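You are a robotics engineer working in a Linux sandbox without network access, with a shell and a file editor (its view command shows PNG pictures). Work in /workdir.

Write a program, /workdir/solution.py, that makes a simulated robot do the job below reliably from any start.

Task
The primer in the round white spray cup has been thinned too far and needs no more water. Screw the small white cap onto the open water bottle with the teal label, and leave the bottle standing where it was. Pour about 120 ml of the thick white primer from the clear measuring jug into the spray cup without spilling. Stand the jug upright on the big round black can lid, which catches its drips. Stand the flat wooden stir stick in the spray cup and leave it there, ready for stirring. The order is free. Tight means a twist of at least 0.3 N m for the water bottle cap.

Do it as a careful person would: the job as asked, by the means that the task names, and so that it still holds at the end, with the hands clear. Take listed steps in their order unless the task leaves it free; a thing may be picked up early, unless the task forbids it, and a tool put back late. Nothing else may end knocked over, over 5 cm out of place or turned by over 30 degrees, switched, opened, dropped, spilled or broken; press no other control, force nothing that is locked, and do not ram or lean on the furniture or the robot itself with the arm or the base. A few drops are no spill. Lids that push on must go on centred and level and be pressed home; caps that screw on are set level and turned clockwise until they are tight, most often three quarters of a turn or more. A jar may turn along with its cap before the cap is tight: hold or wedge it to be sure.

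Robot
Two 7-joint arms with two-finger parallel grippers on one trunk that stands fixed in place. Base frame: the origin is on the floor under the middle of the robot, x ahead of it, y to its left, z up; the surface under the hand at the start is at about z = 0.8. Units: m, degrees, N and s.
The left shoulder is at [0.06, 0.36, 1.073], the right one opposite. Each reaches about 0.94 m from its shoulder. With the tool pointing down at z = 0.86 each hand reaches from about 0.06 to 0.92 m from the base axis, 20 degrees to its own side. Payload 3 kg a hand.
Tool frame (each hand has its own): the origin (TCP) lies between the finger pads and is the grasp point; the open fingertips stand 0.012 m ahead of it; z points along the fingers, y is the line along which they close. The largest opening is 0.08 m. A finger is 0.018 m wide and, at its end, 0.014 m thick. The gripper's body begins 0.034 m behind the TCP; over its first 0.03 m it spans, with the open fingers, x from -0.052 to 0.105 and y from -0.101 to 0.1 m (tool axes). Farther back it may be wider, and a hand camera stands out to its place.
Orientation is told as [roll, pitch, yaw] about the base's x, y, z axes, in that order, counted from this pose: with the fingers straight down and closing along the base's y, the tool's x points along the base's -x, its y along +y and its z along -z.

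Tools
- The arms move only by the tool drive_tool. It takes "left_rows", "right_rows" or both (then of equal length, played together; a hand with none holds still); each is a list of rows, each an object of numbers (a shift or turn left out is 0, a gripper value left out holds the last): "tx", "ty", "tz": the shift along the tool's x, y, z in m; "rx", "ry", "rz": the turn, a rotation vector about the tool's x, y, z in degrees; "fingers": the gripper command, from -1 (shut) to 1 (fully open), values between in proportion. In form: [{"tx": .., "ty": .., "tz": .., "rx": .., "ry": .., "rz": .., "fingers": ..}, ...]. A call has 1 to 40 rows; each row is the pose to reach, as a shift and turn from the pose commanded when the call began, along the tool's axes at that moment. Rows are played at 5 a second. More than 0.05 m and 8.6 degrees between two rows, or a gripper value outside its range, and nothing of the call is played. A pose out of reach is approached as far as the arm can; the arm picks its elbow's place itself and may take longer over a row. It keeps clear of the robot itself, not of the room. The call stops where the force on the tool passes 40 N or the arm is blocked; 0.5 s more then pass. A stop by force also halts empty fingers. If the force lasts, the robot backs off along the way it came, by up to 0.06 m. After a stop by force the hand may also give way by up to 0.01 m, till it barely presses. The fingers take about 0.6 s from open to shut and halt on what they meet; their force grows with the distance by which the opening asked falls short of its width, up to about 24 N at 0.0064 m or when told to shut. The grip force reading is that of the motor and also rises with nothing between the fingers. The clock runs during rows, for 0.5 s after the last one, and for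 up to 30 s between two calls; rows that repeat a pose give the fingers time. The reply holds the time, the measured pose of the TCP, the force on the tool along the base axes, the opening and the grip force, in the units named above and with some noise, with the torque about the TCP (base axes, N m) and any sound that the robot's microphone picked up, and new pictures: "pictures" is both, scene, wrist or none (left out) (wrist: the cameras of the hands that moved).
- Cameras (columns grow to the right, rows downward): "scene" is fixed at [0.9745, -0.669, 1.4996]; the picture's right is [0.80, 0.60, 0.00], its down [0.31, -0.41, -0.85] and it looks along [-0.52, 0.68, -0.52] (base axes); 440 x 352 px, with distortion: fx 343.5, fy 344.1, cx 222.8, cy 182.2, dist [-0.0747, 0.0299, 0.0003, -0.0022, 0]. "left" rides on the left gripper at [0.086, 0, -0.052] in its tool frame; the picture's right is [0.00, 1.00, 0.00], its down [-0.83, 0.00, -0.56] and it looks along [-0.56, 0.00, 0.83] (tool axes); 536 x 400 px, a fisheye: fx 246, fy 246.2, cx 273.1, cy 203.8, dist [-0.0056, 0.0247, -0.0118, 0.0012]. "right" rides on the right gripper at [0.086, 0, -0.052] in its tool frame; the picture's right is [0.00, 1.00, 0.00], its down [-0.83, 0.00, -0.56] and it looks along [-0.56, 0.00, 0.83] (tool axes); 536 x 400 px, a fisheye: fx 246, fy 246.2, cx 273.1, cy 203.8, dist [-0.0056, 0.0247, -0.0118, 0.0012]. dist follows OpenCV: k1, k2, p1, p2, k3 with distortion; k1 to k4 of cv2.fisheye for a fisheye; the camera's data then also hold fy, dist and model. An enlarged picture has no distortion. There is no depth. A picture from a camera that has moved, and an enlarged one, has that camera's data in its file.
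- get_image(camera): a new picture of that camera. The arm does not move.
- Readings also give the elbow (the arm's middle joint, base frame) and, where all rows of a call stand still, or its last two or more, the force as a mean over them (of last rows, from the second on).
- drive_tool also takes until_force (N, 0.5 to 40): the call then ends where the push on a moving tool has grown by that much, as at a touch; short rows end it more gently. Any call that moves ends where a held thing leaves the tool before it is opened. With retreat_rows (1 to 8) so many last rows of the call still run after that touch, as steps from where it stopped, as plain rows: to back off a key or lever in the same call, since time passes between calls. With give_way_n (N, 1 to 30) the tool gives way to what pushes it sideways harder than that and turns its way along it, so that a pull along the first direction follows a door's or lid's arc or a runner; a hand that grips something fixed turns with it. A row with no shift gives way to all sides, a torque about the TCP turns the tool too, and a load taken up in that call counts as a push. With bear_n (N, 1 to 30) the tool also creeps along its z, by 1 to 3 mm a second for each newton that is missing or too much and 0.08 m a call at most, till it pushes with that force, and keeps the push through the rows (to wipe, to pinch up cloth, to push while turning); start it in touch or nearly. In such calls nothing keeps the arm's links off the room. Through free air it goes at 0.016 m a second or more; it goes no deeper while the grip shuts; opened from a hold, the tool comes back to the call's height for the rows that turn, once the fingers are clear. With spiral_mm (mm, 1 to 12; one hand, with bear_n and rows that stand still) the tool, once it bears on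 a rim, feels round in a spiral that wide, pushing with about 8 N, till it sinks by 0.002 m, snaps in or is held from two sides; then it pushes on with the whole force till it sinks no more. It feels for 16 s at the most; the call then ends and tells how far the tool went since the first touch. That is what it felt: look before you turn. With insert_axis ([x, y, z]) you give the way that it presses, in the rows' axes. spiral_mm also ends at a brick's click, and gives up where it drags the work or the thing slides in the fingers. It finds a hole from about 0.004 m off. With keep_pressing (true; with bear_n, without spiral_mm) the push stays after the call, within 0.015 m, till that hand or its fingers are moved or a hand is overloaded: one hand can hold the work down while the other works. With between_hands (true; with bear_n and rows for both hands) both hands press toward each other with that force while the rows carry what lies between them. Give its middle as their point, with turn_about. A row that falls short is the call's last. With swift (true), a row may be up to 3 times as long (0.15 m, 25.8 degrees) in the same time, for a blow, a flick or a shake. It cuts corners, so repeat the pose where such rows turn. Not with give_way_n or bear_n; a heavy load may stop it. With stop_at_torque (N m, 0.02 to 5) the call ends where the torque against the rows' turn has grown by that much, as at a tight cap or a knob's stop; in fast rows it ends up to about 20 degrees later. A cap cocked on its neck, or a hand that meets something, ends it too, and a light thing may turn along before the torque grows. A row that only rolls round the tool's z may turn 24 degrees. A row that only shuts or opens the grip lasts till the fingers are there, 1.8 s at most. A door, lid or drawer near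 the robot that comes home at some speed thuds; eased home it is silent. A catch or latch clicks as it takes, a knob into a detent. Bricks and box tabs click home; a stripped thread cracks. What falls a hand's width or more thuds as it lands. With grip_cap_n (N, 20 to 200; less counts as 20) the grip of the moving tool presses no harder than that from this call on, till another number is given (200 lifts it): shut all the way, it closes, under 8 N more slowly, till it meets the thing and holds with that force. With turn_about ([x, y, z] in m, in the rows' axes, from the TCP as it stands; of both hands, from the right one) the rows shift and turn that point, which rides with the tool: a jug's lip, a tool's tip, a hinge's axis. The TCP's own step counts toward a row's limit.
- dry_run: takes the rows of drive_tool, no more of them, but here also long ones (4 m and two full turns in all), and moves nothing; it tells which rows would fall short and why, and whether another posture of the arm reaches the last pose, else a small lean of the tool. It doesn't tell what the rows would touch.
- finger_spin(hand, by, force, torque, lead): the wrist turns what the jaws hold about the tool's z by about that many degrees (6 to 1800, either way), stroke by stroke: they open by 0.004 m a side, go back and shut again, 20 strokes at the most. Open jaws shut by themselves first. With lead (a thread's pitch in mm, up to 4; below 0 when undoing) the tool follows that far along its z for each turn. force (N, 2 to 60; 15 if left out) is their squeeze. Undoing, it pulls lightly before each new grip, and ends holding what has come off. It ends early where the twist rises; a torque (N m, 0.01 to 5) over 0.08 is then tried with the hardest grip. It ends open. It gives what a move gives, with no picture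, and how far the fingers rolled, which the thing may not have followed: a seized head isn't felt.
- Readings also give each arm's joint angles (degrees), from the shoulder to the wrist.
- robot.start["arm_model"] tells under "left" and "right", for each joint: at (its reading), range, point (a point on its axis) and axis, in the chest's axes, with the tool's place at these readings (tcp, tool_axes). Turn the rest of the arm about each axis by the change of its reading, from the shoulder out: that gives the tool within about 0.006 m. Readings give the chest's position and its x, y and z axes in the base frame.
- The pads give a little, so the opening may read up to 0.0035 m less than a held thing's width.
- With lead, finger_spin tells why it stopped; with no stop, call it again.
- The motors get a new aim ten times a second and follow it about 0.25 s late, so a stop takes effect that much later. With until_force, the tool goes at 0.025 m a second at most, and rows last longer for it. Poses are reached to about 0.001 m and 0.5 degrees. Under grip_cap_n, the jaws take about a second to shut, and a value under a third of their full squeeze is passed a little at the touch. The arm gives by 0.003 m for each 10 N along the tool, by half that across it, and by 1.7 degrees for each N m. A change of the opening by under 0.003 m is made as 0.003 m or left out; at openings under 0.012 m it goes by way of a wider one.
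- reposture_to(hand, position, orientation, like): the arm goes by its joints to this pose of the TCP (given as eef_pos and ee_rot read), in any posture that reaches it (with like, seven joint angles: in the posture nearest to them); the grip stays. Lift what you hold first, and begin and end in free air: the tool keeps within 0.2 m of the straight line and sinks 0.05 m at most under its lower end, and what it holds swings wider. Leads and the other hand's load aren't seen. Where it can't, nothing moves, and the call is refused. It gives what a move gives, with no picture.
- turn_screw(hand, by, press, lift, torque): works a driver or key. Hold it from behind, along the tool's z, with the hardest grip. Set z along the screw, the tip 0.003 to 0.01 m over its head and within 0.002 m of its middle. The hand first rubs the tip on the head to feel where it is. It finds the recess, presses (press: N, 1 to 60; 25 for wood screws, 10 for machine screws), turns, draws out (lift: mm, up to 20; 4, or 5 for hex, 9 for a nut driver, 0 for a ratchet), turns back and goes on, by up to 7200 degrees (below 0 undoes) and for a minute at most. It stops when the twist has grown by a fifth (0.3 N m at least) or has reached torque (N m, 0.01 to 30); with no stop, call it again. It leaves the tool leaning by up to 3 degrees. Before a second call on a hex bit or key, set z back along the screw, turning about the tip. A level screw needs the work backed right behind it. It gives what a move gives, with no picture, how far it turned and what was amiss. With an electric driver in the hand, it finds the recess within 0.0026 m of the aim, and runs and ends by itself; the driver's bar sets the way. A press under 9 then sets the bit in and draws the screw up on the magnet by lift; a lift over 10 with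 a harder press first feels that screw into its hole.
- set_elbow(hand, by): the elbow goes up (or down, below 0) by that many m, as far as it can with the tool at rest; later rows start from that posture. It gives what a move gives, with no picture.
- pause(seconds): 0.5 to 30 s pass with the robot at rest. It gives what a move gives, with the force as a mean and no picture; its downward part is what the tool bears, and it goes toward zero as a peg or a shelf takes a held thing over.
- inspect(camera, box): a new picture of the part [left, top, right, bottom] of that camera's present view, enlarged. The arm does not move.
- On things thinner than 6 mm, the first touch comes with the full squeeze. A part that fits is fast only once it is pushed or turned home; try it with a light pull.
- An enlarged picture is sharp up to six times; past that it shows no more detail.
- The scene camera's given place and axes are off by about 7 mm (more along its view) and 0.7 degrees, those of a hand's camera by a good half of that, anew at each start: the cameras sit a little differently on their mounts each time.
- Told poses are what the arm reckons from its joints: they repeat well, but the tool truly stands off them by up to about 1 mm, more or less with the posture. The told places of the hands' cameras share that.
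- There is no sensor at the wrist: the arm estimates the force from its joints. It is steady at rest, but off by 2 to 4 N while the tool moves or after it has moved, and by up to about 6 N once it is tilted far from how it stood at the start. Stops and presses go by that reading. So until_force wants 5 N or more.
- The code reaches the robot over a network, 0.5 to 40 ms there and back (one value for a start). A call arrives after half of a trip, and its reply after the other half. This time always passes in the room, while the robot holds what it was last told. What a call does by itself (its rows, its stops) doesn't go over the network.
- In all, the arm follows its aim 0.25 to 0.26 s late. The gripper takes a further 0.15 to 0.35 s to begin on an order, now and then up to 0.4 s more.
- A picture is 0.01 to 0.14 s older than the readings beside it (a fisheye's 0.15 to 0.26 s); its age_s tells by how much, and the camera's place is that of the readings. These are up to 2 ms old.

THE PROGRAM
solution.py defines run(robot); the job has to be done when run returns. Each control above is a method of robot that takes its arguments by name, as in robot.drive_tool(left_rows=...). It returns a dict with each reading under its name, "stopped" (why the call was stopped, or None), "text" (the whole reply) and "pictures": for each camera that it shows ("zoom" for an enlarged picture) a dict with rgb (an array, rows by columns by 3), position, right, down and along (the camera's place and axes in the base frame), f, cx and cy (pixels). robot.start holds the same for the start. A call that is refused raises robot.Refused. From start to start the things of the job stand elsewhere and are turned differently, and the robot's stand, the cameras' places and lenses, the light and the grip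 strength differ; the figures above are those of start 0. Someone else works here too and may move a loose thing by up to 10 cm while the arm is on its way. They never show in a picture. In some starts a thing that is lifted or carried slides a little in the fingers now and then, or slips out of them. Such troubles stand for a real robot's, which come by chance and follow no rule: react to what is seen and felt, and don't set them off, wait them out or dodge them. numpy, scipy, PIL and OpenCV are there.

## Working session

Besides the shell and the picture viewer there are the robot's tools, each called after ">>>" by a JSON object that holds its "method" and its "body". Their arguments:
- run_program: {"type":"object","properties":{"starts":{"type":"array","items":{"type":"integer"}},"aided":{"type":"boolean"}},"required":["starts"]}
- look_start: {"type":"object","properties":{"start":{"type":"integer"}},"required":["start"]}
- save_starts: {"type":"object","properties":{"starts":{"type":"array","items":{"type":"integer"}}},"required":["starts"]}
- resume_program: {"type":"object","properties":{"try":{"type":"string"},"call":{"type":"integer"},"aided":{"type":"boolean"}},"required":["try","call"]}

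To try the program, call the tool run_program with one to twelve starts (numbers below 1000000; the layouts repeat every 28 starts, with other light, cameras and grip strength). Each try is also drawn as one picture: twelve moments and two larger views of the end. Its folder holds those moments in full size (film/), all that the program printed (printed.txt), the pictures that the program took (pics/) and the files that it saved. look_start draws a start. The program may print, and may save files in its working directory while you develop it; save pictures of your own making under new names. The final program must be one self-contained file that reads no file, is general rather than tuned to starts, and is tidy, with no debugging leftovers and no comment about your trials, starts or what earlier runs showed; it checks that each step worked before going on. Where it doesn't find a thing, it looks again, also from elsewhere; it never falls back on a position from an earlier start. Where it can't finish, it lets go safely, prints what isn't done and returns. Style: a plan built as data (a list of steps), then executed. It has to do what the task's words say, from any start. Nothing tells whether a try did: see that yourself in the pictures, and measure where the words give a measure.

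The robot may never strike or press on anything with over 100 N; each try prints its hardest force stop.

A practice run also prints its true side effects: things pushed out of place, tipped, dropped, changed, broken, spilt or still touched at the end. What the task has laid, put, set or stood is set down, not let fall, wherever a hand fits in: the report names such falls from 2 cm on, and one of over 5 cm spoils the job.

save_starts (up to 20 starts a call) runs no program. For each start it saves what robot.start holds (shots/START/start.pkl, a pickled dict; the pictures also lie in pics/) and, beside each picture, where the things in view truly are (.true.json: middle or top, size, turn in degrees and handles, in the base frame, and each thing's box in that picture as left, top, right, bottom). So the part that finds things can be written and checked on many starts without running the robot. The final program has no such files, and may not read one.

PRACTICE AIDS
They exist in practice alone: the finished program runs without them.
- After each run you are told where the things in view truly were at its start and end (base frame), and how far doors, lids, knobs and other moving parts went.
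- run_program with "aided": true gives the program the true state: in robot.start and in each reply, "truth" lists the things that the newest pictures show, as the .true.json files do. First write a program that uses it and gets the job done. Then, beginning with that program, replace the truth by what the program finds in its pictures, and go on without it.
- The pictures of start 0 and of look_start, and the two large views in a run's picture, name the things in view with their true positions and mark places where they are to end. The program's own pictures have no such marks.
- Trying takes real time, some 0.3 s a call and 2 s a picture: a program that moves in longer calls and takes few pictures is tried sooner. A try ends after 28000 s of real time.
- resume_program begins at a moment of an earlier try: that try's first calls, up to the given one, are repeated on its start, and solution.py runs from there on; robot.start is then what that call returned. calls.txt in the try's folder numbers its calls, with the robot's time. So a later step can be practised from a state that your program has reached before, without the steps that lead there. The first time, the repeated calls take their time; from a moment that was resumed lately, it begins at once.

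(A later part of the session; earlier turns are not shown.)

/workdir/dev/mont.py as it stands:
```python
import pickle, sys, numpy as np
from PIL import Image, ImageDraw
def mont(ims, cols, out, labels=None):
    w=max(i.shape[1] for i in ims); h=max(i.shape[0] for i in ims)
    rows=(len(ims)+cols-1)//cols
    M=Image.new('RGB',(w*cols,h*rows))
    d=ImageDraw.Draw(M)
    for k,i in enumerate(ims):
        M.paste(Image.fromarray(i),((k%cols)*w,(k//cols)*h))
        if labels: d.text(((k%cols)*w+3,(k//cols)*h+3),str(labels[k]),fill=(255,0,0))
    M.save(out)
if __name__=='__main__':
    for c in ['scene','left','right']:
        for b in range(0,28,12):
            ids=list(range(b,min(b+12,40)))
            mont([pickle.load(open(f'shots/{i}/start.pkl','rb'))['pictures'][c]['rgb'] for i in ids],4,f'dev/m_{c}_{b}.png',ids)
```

View /workdir/dev/m_scene_0.png

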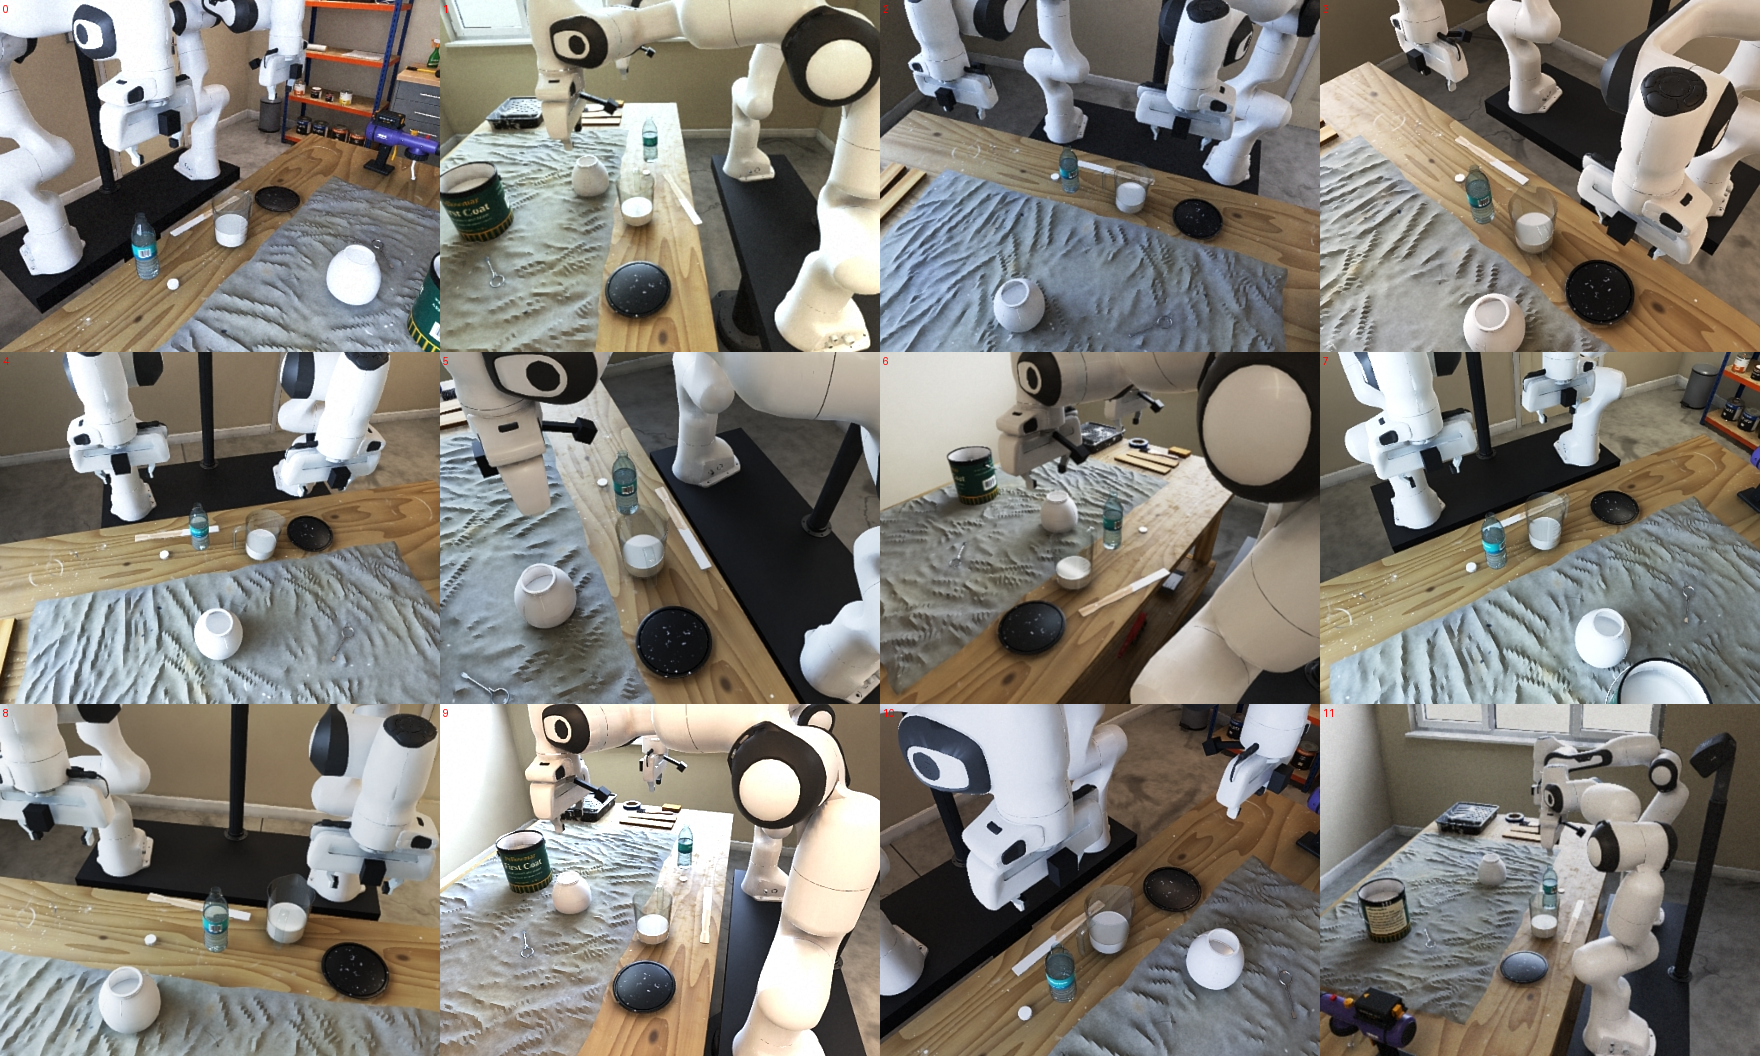

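View /workdir/dev/m_left_0.png

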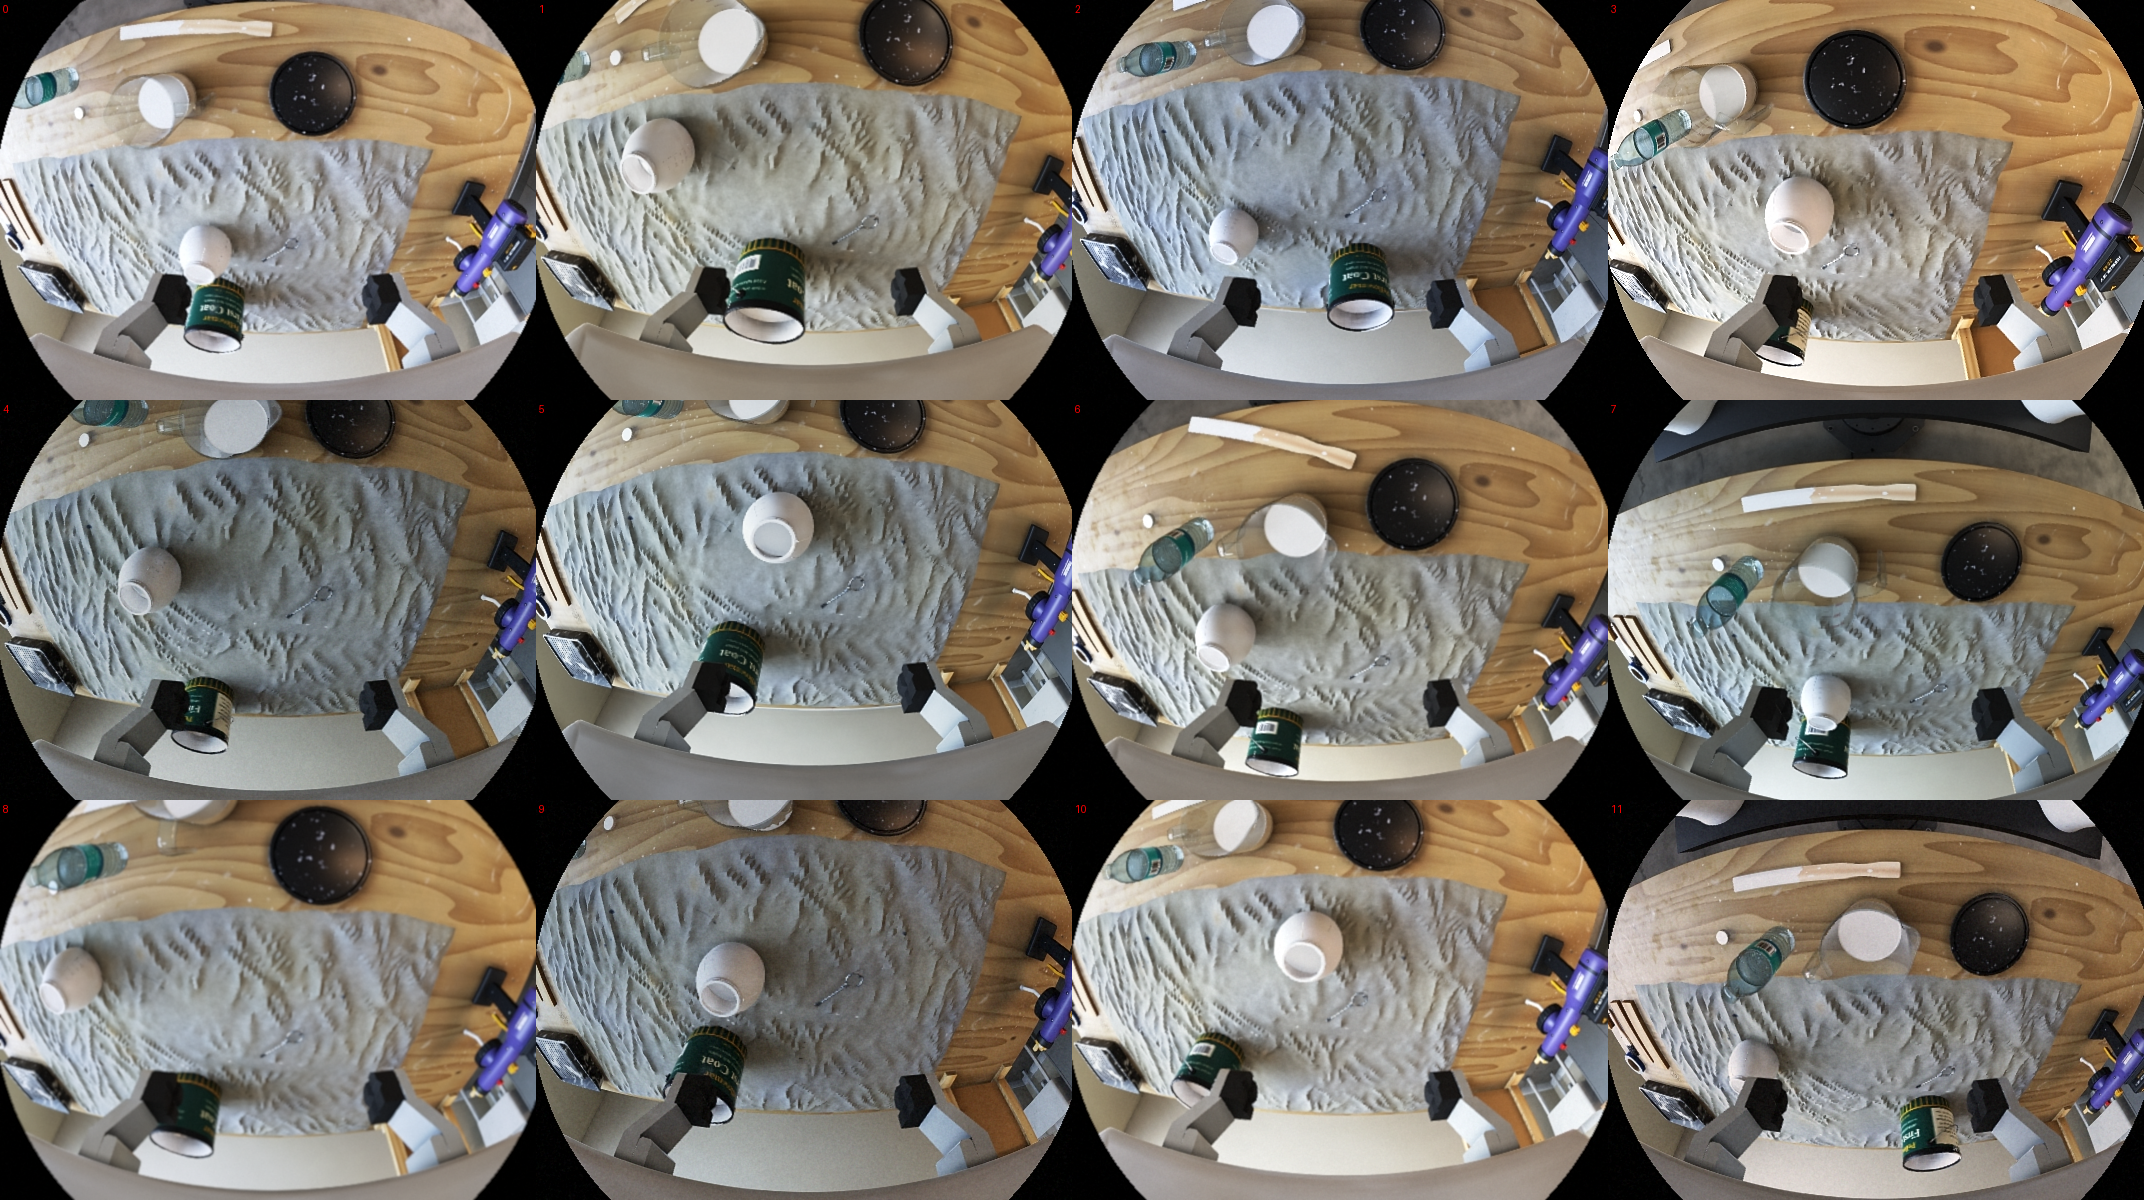

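```bash
cd /workdir; cat > dev/lib0.py <<'E'
import numpy as np, cv2, pickle, math
from scipy.spatial.transform import Rotation as Rot
R0=np.diag([-1.,1.,-1.])
def unit(v):
    v=np.asarray(v,float); return v/np.linalg.norm(v)
def frame(z,x):
    z=unit(z); x=np.asarray(x,float); x=unit(x-z*(x@z)); return np.column_stack([x,np.cross(z,x),z])
def rz(a): return Rot.from_euler('z',a,degrees=True).as_matrix()
def rot(ax,a): return Rot.from_rotvec(unit(ax)*np.radians(a)).as_matrix()
def hdir(a): return np.array([math.cos(math.radians(a)),math.sin(math.radians(a)),0.])
CAMP=np.array([0.086,0,-0.052]); CAMR=np.column_stack([[0,1,0],[-0.828,0,-0.561],[-0.561,0,0.828]])
class Bot:
    def __init__(s,robot):
        s.r=robot; s.last=robot.start; s.n=0; s.truth={}; s.up(robot.start)
    def up(s,r):
        if 'left_eef_pos' in r: s.last=r
        for t in r.get('truth',[]) or []: s.truth[t['name']]=t
        return r
    def pose(s,h):
        return np.array(s.last[h+'_eef_pos']),Rot.from_euler('xyz',s.last[h+'_ee_rot'],degrees=True).as_matrix()@R0
    def rows(s,h,poses,f=None):
        p0,r0=s.pose(h); out=[]
        for p,R in poses:
            t=r0.T@(p-p0); v=Rot.from_matrix(r0.T@R).as_rotvec(degrees=True)
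            d=dict(tx=t[0],ty=t[1],tz=t[2],rx=v[0],ry=v[1],rz=v[2]); d={k:float(x) for k,x in d.items()}
            if f is not None: d['fingers']=float(f)
            out.append(d)
        return out
    def move(s,h,p=None,R=None,f=None,step=0.04,dstep=7.5,hold=0,**kw):
        p0,r0=s.pose(h); p=p0 if p is None else np.asarray(p,float); R=r0 if R is None else R
        v=Rot.from_matrix(r0.T@R).as_rotvec()
        n=max(1,int(np.ceil(max(np.linalg.norm(p-p0)/step,np.degrees(np.linalg.norm(v))/dstep))))
        ps=[(p0+(p-p0)*k/n,r0@Rot.from_rotvec(v*k/n).as_matrix()) for k in range(1,n+1)]+[(p,R)]*hold
        return s.path(h,ps,f,**kw)
    def path(s,h,ps,f=None,**kw):
        for i in range(0,len(ps),40):
            r=s.up(s.r.drive_tool(**{h+'_rows':s.rows(h,ps[i:i+40],f)},**kw))
            if r['stopped']: print('STOP',r['stopped']); break
        q,Q=s.pose(h); e=np.linalg.norm(q-ps[-1][0]); a=np.degrees(Rot.from_matrix(Q.T@ps[-1][1]).magnitude())
        if e>0.004 or a>2: print('short',h,round(e,4),round(a,1),s.last[h+'_joint angles'])
        return r
    def grip(s,h,f,n=4,**kw):
        return s.up(s.r.drive_tool(**{h+'_rows':[dict(fingers=float(f))]*n},**kw))
    def lookpose(s,cam,target,xhint):
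        al=unit(np.asarray(target)-cam); dn=-np.asarray(xhint,float); dn=unit(dn-al*(dn@al)); C=np.column_stack([np.cross(dn,al),dn,al])
        R=C@CAMR.T; R=Rot.from_matrix(R).as_matrix(); return cam-R@CAMP,R
    def pic(s,c,tag=''):
        r=s.up(s.r.get_image(camera=c)); p=r['pictures'][c]; s.save(p,tag); return p
    def zoom(s,c,box,tag=''):
        r=s.up(s.r.inspect(camera=c,box=[int(b) for b in box])); p=r['pictures']['zoom']; s.save(p,tag); return p
    def save(s,p,tag):
        s.n+=1
        pickle.dump(dict(pic=p,truth=dict(s.truth),read={k:v for k,v in s.last.items() if k not in('pictures','truth','text')}),open(f'x{s.n:03d}_{tag}.pkl','wb'))
    def st(s,h,tag=''):
        l=s.last; print(tag,'t',l['clock'],h,l[h+'_eef_pos'],l[h+'_ee_rot'],'F',l[h+'_ft_force'],'T',l[h+'_ft_torque'],'w',l[h+'_width'],'g',l[h+'_grasp_force'],'q',l[h+'_joint angles'])
def project(p,X):
    X=np.asarray(X,float); d=X-np.asarray(p['position']); x,y,z=d@np.asarray(p['right']),d@np.asarray(p['down']),d@np.asarray(p['along'])
    m=p.get('model'); k=p.get('dist'); fy=p.get('fy',p['f'])
    if m=='fisheye':
        r=np.hypot(x,y)+1e-12; t=np.arctan2(r,z); t2=t*t; g=t*(1+t2*(k[0]+t2*(k[1]+t2*(k[2]+t2*k[3]))))/r; a,b=x*g,y*g
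    else:
        a,b=x/z,y/z
        if m=='radial':
            r2=a*a+b*b; g=1+r2*(k[0]+r2*(k[1]+r2*k[4])); a,b=a*g+2*k[2]*a*b+k[3]*(r2+2*a*a),b*g+k[2]*(r2+2*b*b)+2*k[3]*a*b
    return np.stack([p['cx']+p['f']*a,p['cy']+fy*b],-1)
def boxat(p,X,half):
    u=project(p,X); return [u[0]-half,u[1]-half,u[0]+half,u[1]+half]
E
cat > dev/mk.sh <<'E'
#!/bin/bash
cat /workdir/dev/lib0.py "$1" > /workdir/solution.py
E
chmod +x dev/mk.sh
cat > dev/e1.py <<'E'
def run(robot):
    b=Bot(robot); T=b.truth
    print(robot.start['truth'][0])
    jug=np.array(T['measuring jug']['centre']); cup=np.array(T['spray cup']['centre']); bot=np.array(T['water bottle']['centre']); cap=np.array(T['water bottle cap']['centre'])
    def look(h,cam,t,xh,tag,halves):
        p,R=b.lookpose(np.array(cam),t,xh); r=b.move(h,p,R); b.st(h,tag)
        pic=b.pic(h,tag)
        for hf in halves:
            z=b.zoom(h,boxat(pic,t,hf),tag+'z'); print({k:(v if k!='rgb' else v.shape) for k,v in z.items()})
        return r
    r=look('left',jug+[0,0,0.30],jug,[-1,0,0],'jugtop',[90]); print(r['text'])
    look('left',jug+[-0.2,0,0.2],jug,[-1,0,0.5],'jugside',[90])
    look('left',cup+[-0.05,0,0.25],cup,[-1,0,0],'cuptop',[90])
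    look('left',jug+[0.24,0.0,0.22],jug,[0,-1,0],'jugside2',[90])
    b.move('left',[0.45,0.35,1.2],R0)
    look('right',bot+[0.0,0,0.24],bot,[-1,0,0],'bottop',[60])
    look('right',cap+[0.0,0,0.33],cap,[-1,0,0],'captop',[40])
    look('right',bot+[0.0,-0.2,0.18],bot+[0,0,0.03],[0,-1,0.5],'botside',[100,45])
    st=np.array(T['stir stick']['centre'])
    look('right',st+[0.0,0,0.36],st,[-1,0,0],'sticktop',[120])
E
dev/mk.sh dev/e1.py
```

```text
(no output)
```

>>> {"method": "run_program", "body": {"starts": [0], "aided": true}}

```text
start 0: the program crashed; ended at 7 s after 12 calls; force stops 0; side effects: none; picture: runs/003_start0/film.png
truly, at the start (base frame, m): water bottle middle [0.386, -0.261, 0.899], turned -81.0 degrees; measuring jug middle [0.475, 0.018, 0.872], turned 87.0 degrees; spray cup middle [0.852, 0.028, 0.86], turned 4.0 degrees; primer can lid middle [0.48, 0.28, 0.804], turned -90.0 degrees; stir stick middle [0.338, 0.05, 0.802], turned -97.0 degrees; water bottle cap middle [0.47, -0.25, 0.805], turned -90.0 degrees
truly, at the end (base frame, m): water bottle middle [0.386, -0.261, 0.899], turned -81.0 degrees; measuring jug middle [0.475, 0.018, 0.872], turned 87.0 degrees; spray cup middle [0.852, 0.028, 0.86], turned 4.0 degrees; primer can lid middle [0.48, 0.28, 0.804], turned -90.0 degrees; stir stick middle [0.338, 0.05, 0.802], turned -97.0 degrees; paint can key middle [0.884, 0.221, 0.803], turned -51.0 degrees; dust sheet middle [0.975, -0.05, 0.8], its own corners [[0.575, 0.57, 0.8], [0.575, -0.67, 0.8], [1.375, -0.67, 0.8], [1.375, 0.57, 0.8]], 100% lying open; primer can middle [1.085, 0.026, 0.894], turned -126.0 degrees; water bottle cap middle [0.47, -0.25, 0.805], turned -90.0 degrees
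0.07, -0.04, 0.06]
right_width: 0.0801
right_grasp_force: 0.0
right_joint angles: [3.9, -19.2, 4.5, 116.5, 1.5, 82.7, 8.0]
right_elbow: [0.0331, -0.355, 1.398]
left joints allow a turn about the tool's z of: [290.0, -90.0]
chest position: [-0.0002, 0.0001, 1.0731]
chest axes: [[1.0, -0.0001, 0.0005], [0.0001, 1.0, -0.0002], [-0.0005, 0.0002, 1.0]]
jugside t 3.5 left [0.3686, 0.0179, 1.0364] [-0.3, -10.9, 0.5] F [-1.3, -0.2, -0.5] T [0.09, 0.01, 0.06] w 0.0801 g 0.0 q [23.8, -17.6, 26.0, 143.6, -0.6, 45.0, 50.1]
{'position': array([0.2732, 0.0181, 1.071 ]), 'right': array([-0.0069,  1.    , -0.0067]), 'down': array([0.7069, 0.0096, 0.7073]), 'along': array([ 7.073e-01,  3.000e-04, -7.069e-01]), 'f': 665.2, 'cx': 271.3, 'cy': 263.9, 'age_s': 0.201, 'rgb': (536, 536, 3)}
short left 0.1414 9.6 [21.0, 60.3, 14.4, 29.1, -6.2, 102.9, 28.6]
cuptop t 6.7 left [0.7198, 0.0229, 1.0304] [0.0, 13.2, -0.1] F [0.6, -0.4, -0.3] T [0.21, 0.18, 0.0] w 0.0801 g 0.1 q [21.0, 60.3, 14.4, 29.1, -6.2, 102.9, 28.6]
{'position': array([0.6464, 0.0237, 1.1006]), 'right': array([ 0.0029,  1.    , -0.0011]), 'down': array([ 0.9338, -0.0023,  0.3579]), 'along': array([ 0.3579, -0.002 , -0.9338]), 'f': 575.0, 'cx': 254.8, 'cy': 17.3, 'age_s': 0.174, 'rgb': (536, 536, 3)}
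short left 0.079 107.4 [21.0, 60.3, 13.8, 29.1, -5.3, 103.5, 29.5]
jugside2 t 7.4 left [0.7179, 0.0238, 1.0306] [0.1, 13.8, 0.9] F [-0.6, 0.4, 0.1] T [0.01, 0.14, 0.01] w 0.0801 g 0.1 q [21.0, 60.3, 13.8, 29.1, -5.3, 103.5, 29.5]
Traceback (most recent call last):
  File "solution.py", line 81, in run
    look('left',jug+[0.24,0.0,0.22],jug,[0,-1,0],'jugside2',[90])
    ~~~~^^^^^^^^^^^^^^^^^^^^^^^^^^^^^^^^^^^^^^^^^^^^^^^^^^^^^^^^^
  File "solution.py", line 76, in look
    z=b.zoom(h,boxat(pic,t,hf),tag+'z'); print({k:(v if k!='rgb' else v.shape) for k,v in z.items()})
  File "solution.py", line 50, in zoom
    r=s.up(s.r.inspect(camera=c,box=[int(b) for b in box])); p=r['pictures']['zoom']; s.save(p,tag); return p
           ~~~~~~~~~~~^^^^^^^^^^^^^^^^^^^^^^^^^^^^^^^^^^^^
Refused: -132 is not a number from 0 to 400
```

```bash
cd /workdir; ls -R runs/003_start0 | head -60; cat runs/003_start0/calls.txt | cut -c1-200; head -40 runs/003_start0/printed.txt | cut -c1-300
```

```text
runs/003_start0:
calls.txt
film
film.png
pics
printed.txt
solution.py
x001_jugtop.pkl
x002_jugtopz.pkl
x003_jugside.pkl
x004_jugsidez.pkl
x005_cuptop.pkl
x006_cuptopz.pkl
x007_jugside2.pkl

runs/003_start0/film:
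00_0s.png
01_0s.png
02_0s.png
03_7s.png
04_7s.png
05_7s.png
06_7s.png
07_7s.png
08_7s.png
09_7s.png
10_7s.png
11_7s.png

runs/003_start0/pics:
000_left.json
000_left.png
000_right.json
000_right.png
000_scene.json
000_scene.png
002_left.json
002_left.png
003_zoom.json
003_zoom.png
005_left.json
005_left.png
006_zoom.json
006_zoom.png
009_left.json
009_left.png
010_zoom.json
010_zoom.png
012_left.json
012_left.png
1 1.8 s drive_tool
2 1.8 s get_image
3 1.8 s inspect
4 3.5 s drive_tool
5 3.5 s get_image
6 3.5 s inspect
7 6.7 s drive_tool
8 6.7 s get_image
9 6.7 s inspect
10 7.4 s drive_tool
11 7.4 s get_image
{'name': 'water bottle', 'centre': [0.386, -0.261, 0.899], 'size': [0.062, 0.062, 0.199], 'yaw': -81.0, 'tilt': 0, 'foot_top_z': [0.8, 0.999]}
jugtop t 1.8 left [0.517, 0.0182, 1.081] [0.4, 34.0, 0.0] F [1.6, -0.7, -1.4] T [0.18, 0.32, 0.05] w 0.0801 g 0.0 q [17.2, 24.0, 16.6, 84.4, 11.6, 101.4, 33.4]
{'position': array([0.4735, 0.0183, 1.1722]), 'right': array([0.0038, 1.    , 0.0041]), 'down': array([ 1.    , -0.0038,  0.003 ]), 'along': array([ 0.003 ,  0.0041, -1.    ]), 'f': 665.2, 'cx': 274.7, 'cy': 267.1, 'age_s': 0.182, 'rgb': (536, 536, 3)}
clock: 1.8
left_eef_pos: [0.517, 0.0182, 1.081]
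left_ee_rot: [0.4, 34.0, 0.0]
left_ft_force: [1.6, -0.7, -1.4]
left_ft_torque: [0.18, 0.32, 0.05]
left_width: 0.0801
left_grasp_force: 0.0
left_joint angles: [17.2, 24.0, 16.6, 84.4, 11.6, 101.4, 33.4]
left_elbow: [0.2453, 0.2779, 1.33]
right_eef_pos: [0.5073, -0.2866, 1.2247]
right_ee_rot: [0.0, 0.0, 0.0]
right_ft_force: [-1.7, -0.4, 1.7]
right_ft_torque: [0.07, -0.04, 0.06]
right_width: 0.0801
right_grasp_force: 0.0
right_joint angles: [3.9, -19.2, 4.5, 116.5, 1.5, 82.7, 8.0]
right_elbow: [0.0331, -0.355, 1.398]
left joints allow a turn about the tool's z of: [290.0, -90.0]
chest position: [-0.0002, 0.0001, 1.0731]
chest axes: [[1.0, -0.0001, 0.0005], [0.0001, 1.0, -0.0002], [-0.0005, 0.0002, 1.0]]
jugside t 3.5 left [0.3686, 0.0179, 1.0364] [-0.3, -10.9, 0.5] F [-1.3, -0.2, -0.5] T [0.09, 0.01, 0.06] w 0.0801 g 0.0 q [23.8, -17.6, 26.0, 143.6, -0.6, 45.0, 50.1]
{'position': array([0.2732, 0.0181, 1.071 ]), 'right': array([-0.0069,  1.    , -0.0067]), 'down': array([0.7069, 0.0096, 0.7073]), 'along': array([ 7.073e-01,  3.000e-04, -7.069e-01]), 'f': 665.2, 'cx': 271.3, 'cy': 263.9, 'age_s': 0.201, 'rgb': (536, 536, 3)}
short left 0.1414 9.6 [21.0, 60.3, 14.4, 29.1, -6.2, 102.9, 28.6]
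cuptop t 6.7 left [0.7198, 0.0229, 1.0304] [0.0, 13.2, -0.1] F [0.6, -0.4, -0.3] T [0.21, 0.18, 0.0] w 0.0801 g 0.1 q [21.0, 60.3, 14.4, 29.1, -6.2, 102.9, 28.6]
{'position': array([0.6464, 0.0237, 1.1006]), 'right': array([ 0.0029,  1.    , -0.0011]), 'down': array([ 0.9338, -0.0023,  0.3579]), 'along': array([ 0.3579, -0.002 , -0.9338]), 'f': 575.0, 'cx': 254.8, 'cy': 17.3, 'age_s': 0.174, 'rgb': (536, 536, 3)}
short left 0.079 107.4 [21.0, 60.3, 13.8, 29.1, -5.3, 103.5, 29.5]
jugside2 t 7.4 left [0.7179, 0.0238, 1.0306] [0.1, 13.8, 0.9] F [-0.6, 0.4, 0.1] T [0.01, 0.14, 0.01] w 0.0801 g 0.1 q [21.0, 60.3, 13.8, 29.1, -5.3, 103.5, 29.5]
Traceback (most recent call last):
  File "solution.py", line 81, in run
    look('left',jug+[0.24,0.0,0.22],jug,[0,-1,0],'jugside2',[90])
    ~~~~^^^^^^^^^^^^^^^^^^^^^^^^^^^^^^^^^^^^^^^^^^^^^^^^^^^^^^^^^
  File "solution.py", line 76, in look
    z=b.zoom(h,boxat(pic,t,hf),tag+'z'); print({k:(v if k!='rgb' else v.shape) for k,v in z.items()})
```

```bash
cd /workdir; cat > dev/mp.py <<'E'
import sys, numpy as np
from PIL import Image
sys.path.insert(0,'/workdir/dev')
from mont import mont
# usage: mp.py out cols scale files...
out,cols,sc=sys.argv[1],int(sys.argv[2]),float(sys.argv[3])
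ims=[]
for f in sys.argv[4:]:
    if f.endswith('.pkl'):
        import pickle; d=pickle.load(open(f,'rb')); i=Image.fromarray((d['pic'] if 'pic' in d else d)['rgb'])
    else: i=Image.open(f).convert('RGB')
    ims.append(np.array(i.resize((int(i.width*sc),int(i.height*sc)),Image.LANCZOS)))
mont(ims,cols,out,[f.split('/')[-1] for f in sys.argv[4:]])
E
python3 dev/mp.py dev/v.png 3 1 runs/003_start0/pics/{003,006,010}_zoom.png
```

```text
(no output)
```

View /workdir/dev/v.png

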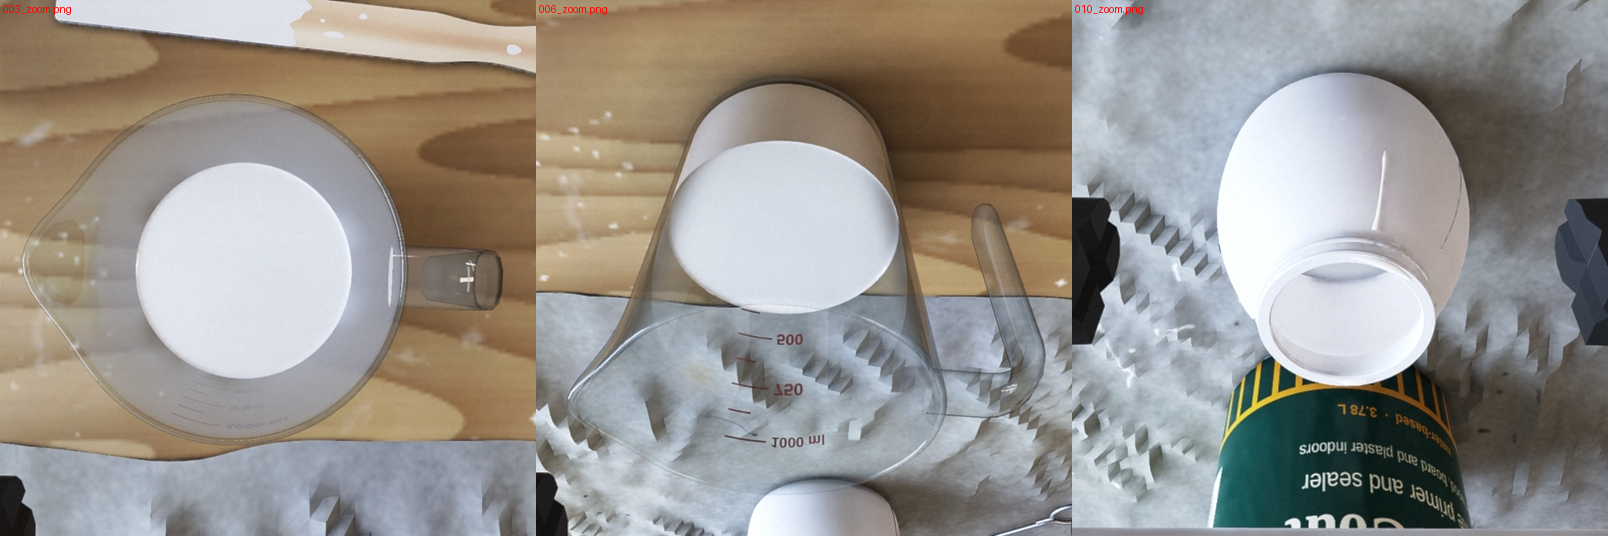

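```bash
cd /workdir; cat > dev/e2.py <<'E'
def run(robot):
    b=Bot(robot); T=b.truth
    jug=np.array(T['measuring jug']['centre']); cup=np.array(T['spray cup']['centre']); bot=np.array(T['water bottle']['centre']); cap=np.array(T['water bottle cap']['centre'])
    st=np.array(T['stir stick']['centre']); lid=np.array(T['primer can lid']['centre'])
    def look(h,cam,t,xh,tag,halves):
        p,R=b.lookpose(np.array(cam),t,xh); r=b.move(h,p,R); b.st(h,tag)
        pic=b.pic(h,tag)
        for hf in halves:
            bx=np.clip(boxat(pic,t,hf),0,[536,400,536,400])
            try: z=b.zoom(h,bx,tag+'z')
            except Exception as e: print(e)
        return r
    def shot(h,p,R,t,tag,halves):
        r=b.move(h,p,R); b.st(h,tag)
        pic=b.pic(h,tag)
        for hf in halves:
            bx=np.clip(boxat(pic,t,hf),0,[536,400,536,400])
            try: z=b.zoom(h,bx,tag+'z')
            except Exception as e: print(e)
    print({k:v['centre'] for k,v in T.items()})
    b.move('right',[0.45,-0.45,1.2],R0)
    look('left',lid+[0,0,0.30],lid,[-1,0,0],'lidtop',[90])
    look('left',st+[0.0,0,0.36],st,[-1,0,0],'sticktop',[120])
    look('left',cup+[-0.02,0,0.25],cup,[-1,0,0],'cuptop',[90])
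    b.move('left',[0.45,0.35,1.1],R0)
    # side view of the jug: tool nearly level
    R=frame(hdir(-80)*np.cos(0.3)-[0,0,np.sin(0.3)],[0,0,1])
    shot('left',jug+[-0.03,0.22,0.02],R,jug,'jugside',[110])
    b.move('left',jug+[-0.03,0.25,0.3])
    b.move('left',[0.45,0.4,1.2],R0)
    look('right',bot+[0.0,0,0.24],bot,[-1,0,0],'bottop',[60])
    look('right',cap+[0.0,0,0.33],cap,[-1,0,0],'captop',[40])
    b.move('right',[0.45,-0.5,1.15],R0)
    R=frame(hdir(60)*np.cos(0.2)-[0,0,np.sin(0.2)],[0,0,1])
    b.move('right',[bot[0]-0.07,bot[1]-0.12,1.1],R)
    shot('right',[bot[0]-0.07,bot[1]-0.12,0.92],R,bot+[0,0,0.02],'botside',[150])
    pic=b.pic('right'); b.zoom('right',boxat(pic,bot+[0,0,0.09],45),'neck')
E
dev/mk.sh dev/e2.py
```

```text
(no output)
```

>>> {"method": "run_program", "body": {"starts": [1], "aided": true}}

```text
start 1: the program ran to its end; ended at 33 s after 29 calls; force stops 0; side effects: none; picture: runs/004_start1/film.png
truly, at the start (base frame, m): water bottle middle [0.454, -0.36, 0.899], turned -35.0 degrees; measuring jug middle [0.494, -0.013, 0.872], turned -89.0 degrees; spray cup middle [0.673, -0.162, 0.86], turned 170.0 degrees; primer can lid middle [0.48, 0.28, 0.804], turned -90.0 degrees; stir stick middle [0.344, -0.098, 0.802], turned 108.0 degrees; water bottle cap middle [0.47, -0.25, 0.805], turned -90.0 degrees
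truly, at the end (base frame, m): water bottle middle [0.454, -0.36, 0.899], turned -35.0 degrees; measuring jug middle [0.494, -0.013, 0.872], turned -89.0 degrees; spray cup middle [0.673, -0.162, 0.86], turned 170.0 degrees; primer can lid middle [0.48, 0.28, 0.804], turned -90.0 degrees; stir stick middle [0.344, -0.098, 0.802], turned 108.0 degrees; water bottle cap middle [0.47, -0.25, 0.805], turned -90.0 degrees
{'water bottle': [0.454, -0.36, 0.899], 'measuring jug': [0.494, -0.013, 0.872], 'spray cup': [0.673, -0.162, 0.86], 'primer can lid': [0.48, 0.28, 0.804], 'stir stick': [0.344, -0.098, 0.802], 'water bottle cap': [0.47, -0.25, 0.805]}
lidtop t 3.2 left [0.5218, 0.2807, 1.0131] [-0.2, 34.2, 0.0] F [1.1, 1.1, -0.1] T [-0.02, 0.06, -0.09] w 0.0799 g 0.0 q [9.2, 11.0, -1.6, 111.0, 4.7, 91.9, 6.3]
sticktop t 6.0 left [0.3853, -0.099, 1.0687] [0.2, 34.1, 0.1] F [1.6, 1.8, -2.0] T [-0.05, 0.28, -0.04] w 0.0799 g 0.0 q [31.1, 17.7, 17.1, 96.1, 19.6, 90.7, 44.6]
short left 0.1536 1.9 [34.2, 61.9, 15.1, 25.7, 8.9, 116.3, 46.5]
cuptop t 7.7 left [0.5532, -0.1317, 1.0446] [0.1, 31.4, 0.1] F [1.7, 0.4, 0.4] T [-0.05, 0.07, -0.07] w 0.0799 g 0.2 q [34.2, 61.9, 15.1, 25.7, 8.9, 116.3, 46.5]
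jugside t 15.9 left [0.4652, 0.2074, 0.8919] [0.0, 72.7, 100.2] F [-1.8, -5.5, 2.0] T [0.53, -0.08, 0.19] w 0.0799 g 0.1 q [4.9, 11.0, -6.9, 149.9, 92.3, 72.2, 20.2]
bottop t 24.1 right [0.4954, -0.3603, 1.0475] [-0.1, 34.0, 0.0] F [-0.6, -1.7, -1.9] T [-0.03, -0.25, -0.26] w 0.0799 g 0.1 q [1.8, 3.8, -1.8, 115.3, 0.0, 94.9, -0.1]
captop t 25.3 right [0.5125, -0.2494, 1.0448] [-0.2, 33.8, 0.0] F [0.0, -1.9, -2.1] T [0.03, 0.0, -0.22] w 0.0799 g 0.0 q [7.6, 8.4, 3.7, 109.8, 5.5, 95.1, 10.1]
botside t 32.9 right [0.3838, -0.4799, 0.9203] [1.2, 78.6, -118.8] F [3.9, 0.0, 0.7] T [-0.01, 0.13, 0.28] w 0.0799 g 0.0 q [-19.8, 9.8, -32.3, 151.1, 67.7, 91.2, 16.9]
```

```bash
cd /workdir; ls runs/004_start1/*.pkl; python3 dev/mp.py dev/v.png 4 0.9 runs/004_start1/x*z.pkl runs/004_start1/x*neck.pkl
```

```text
runs/004_start1/x001_lidtop.pkl
runs/004_start1/x002_lidtopz.pkl
runs/004_start1/x003_sticktop.pkl
runs/004_start1/x004_sticktopz.pkl
runs/004_start1/x005_cuptop.pkl
runs/004_start1/x006_cuptopz.pkl
runs/004_start1/x007_jugside.pkl
runs/004_start1/x008_jugsidez.pkl
runs/004_start1/x009_bottop.pkl
runs/004_start1/x010_bottopz.pkl
runs/004_start1/x011_captop.pkl
runs/004_start1/x012_captopz.pkl
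runs/004_start1/x013_botside.pkl
runs/004_start1/x014_botsidez.pkl
runs/004_start1/x015_.pkl
runs/004_start1/x016_neck.pkl
```

View /workdir/dev/v.png

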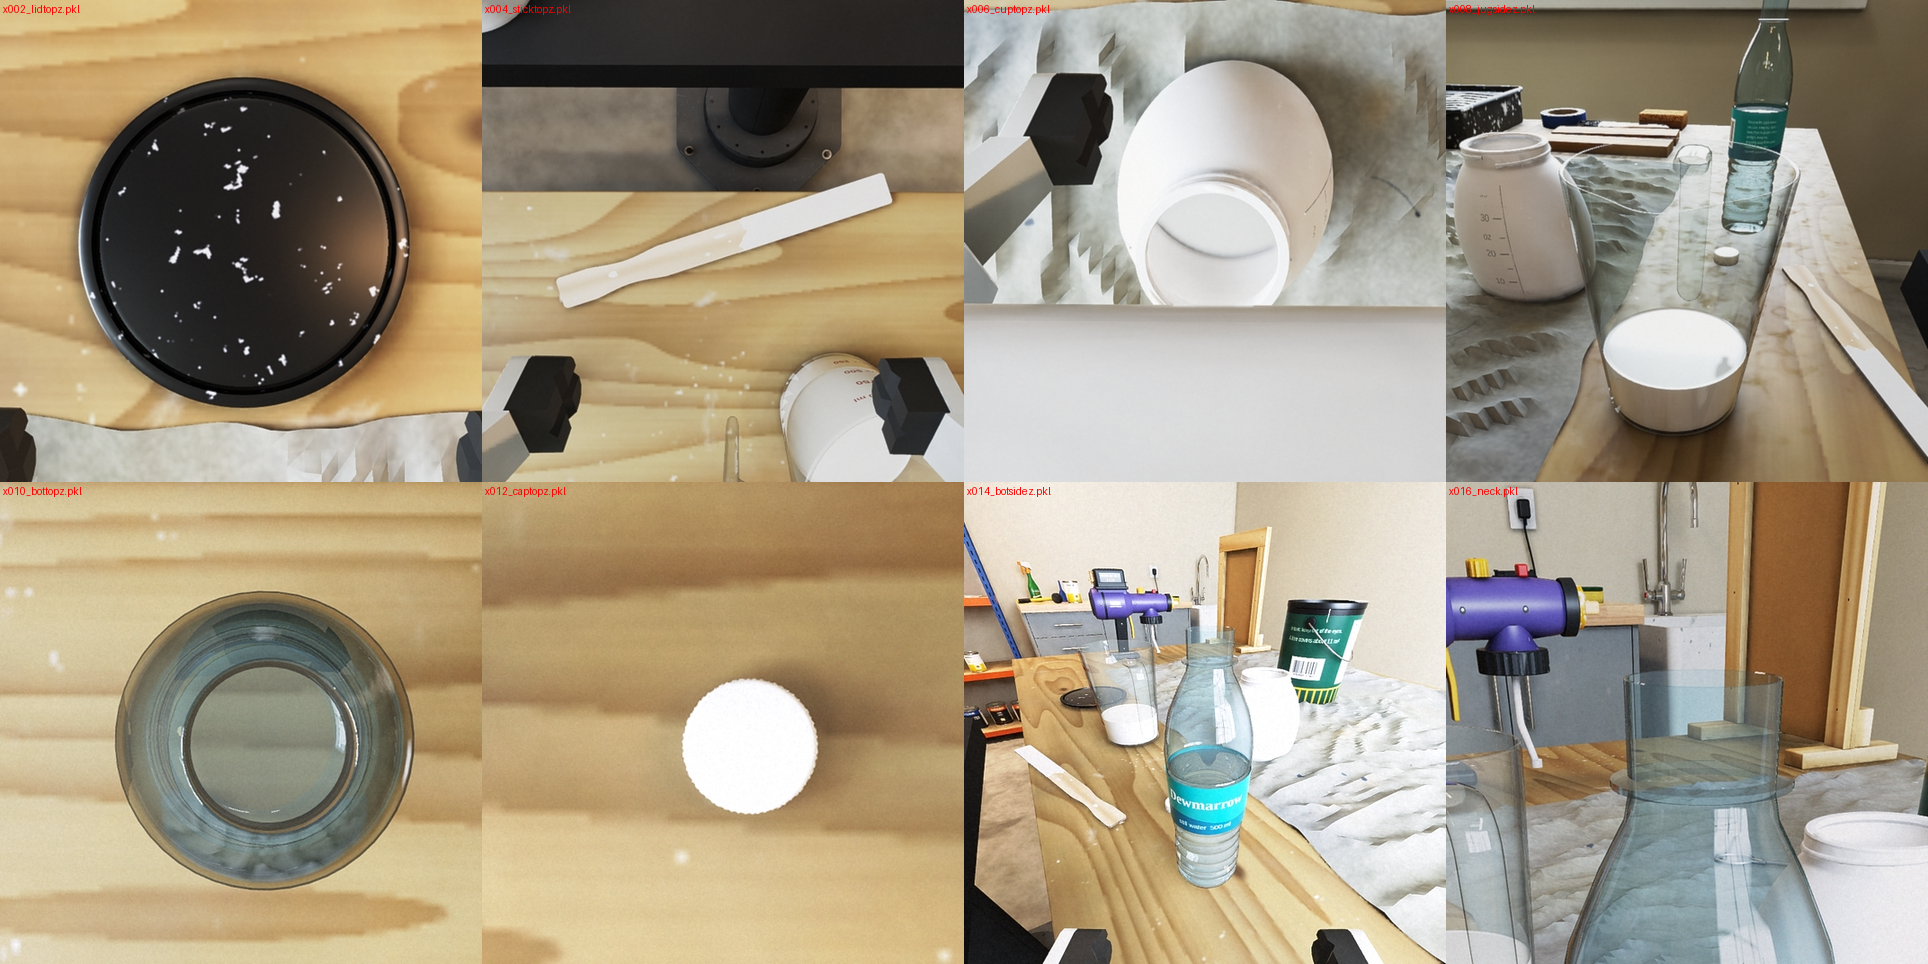

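```bash
cd /workdir; cat > dev/e3.py <<'E'
def run(robot):
    b=Bot(robot); T=b.truth; Z=np.array([0,0,1.])
    def jugf():
        t=T['measuring jug']; u=hdir(t['yaw']); c=np.array(t['centre'])-0.0145*u; c[2]=0.8; return c,u
    c,u=jugf()
    b.move('right',[0.4,-0.5,1.2],R0)
    h='left'
    def tj(tag):
        b.pic('scene'); t=T['measuring jug']; print(tag,t['centre'],t['yaw'],t['tilt'],t['foot_top_z'],t.get('handles'))
    for phi,(gr,gz) in [(15,(0.092,0.10)),(45,(0.090,0.122)),(80,(0.085,0.127))]:
        c,u=jugf()
        f=np.radians(phi); z=-u*np.cos(f)-Z*np.sin(f); R=frame(z,-u*np.sin(f)+Z*np.cos(f))
        g=c+gr*u+gz*Z
        b.move(h,g-0.08*z+0.12*Z,R,f=0.2); b.move(h,g-0.08*z,R); b.move(h,g,R,step=0.02,hold=1)
        b.grip(h,-1,5); b.st(h,'closed'); b.pic(h,'closed%d'%phi); tj('closed')
        b.move(h,g+0.03*Z,R,step=0.005,hold=2); b.st(h,'lifted'); tj('lifted')
        b.up(robot.pause(seconds=5)); b.st(h,'wait'); tj('wait')
        b.move(h,g,R,step=0.005,hold=1); b.st(h,'down')
        b.grip(h,0.2,5); tj('open')
        b.move(h,g-0.08*z,R); b.move(h,g-0.08*z+0.1*Z,R)
E
dev/mk.sh dev/e3.py
```

```text
(no output)
```

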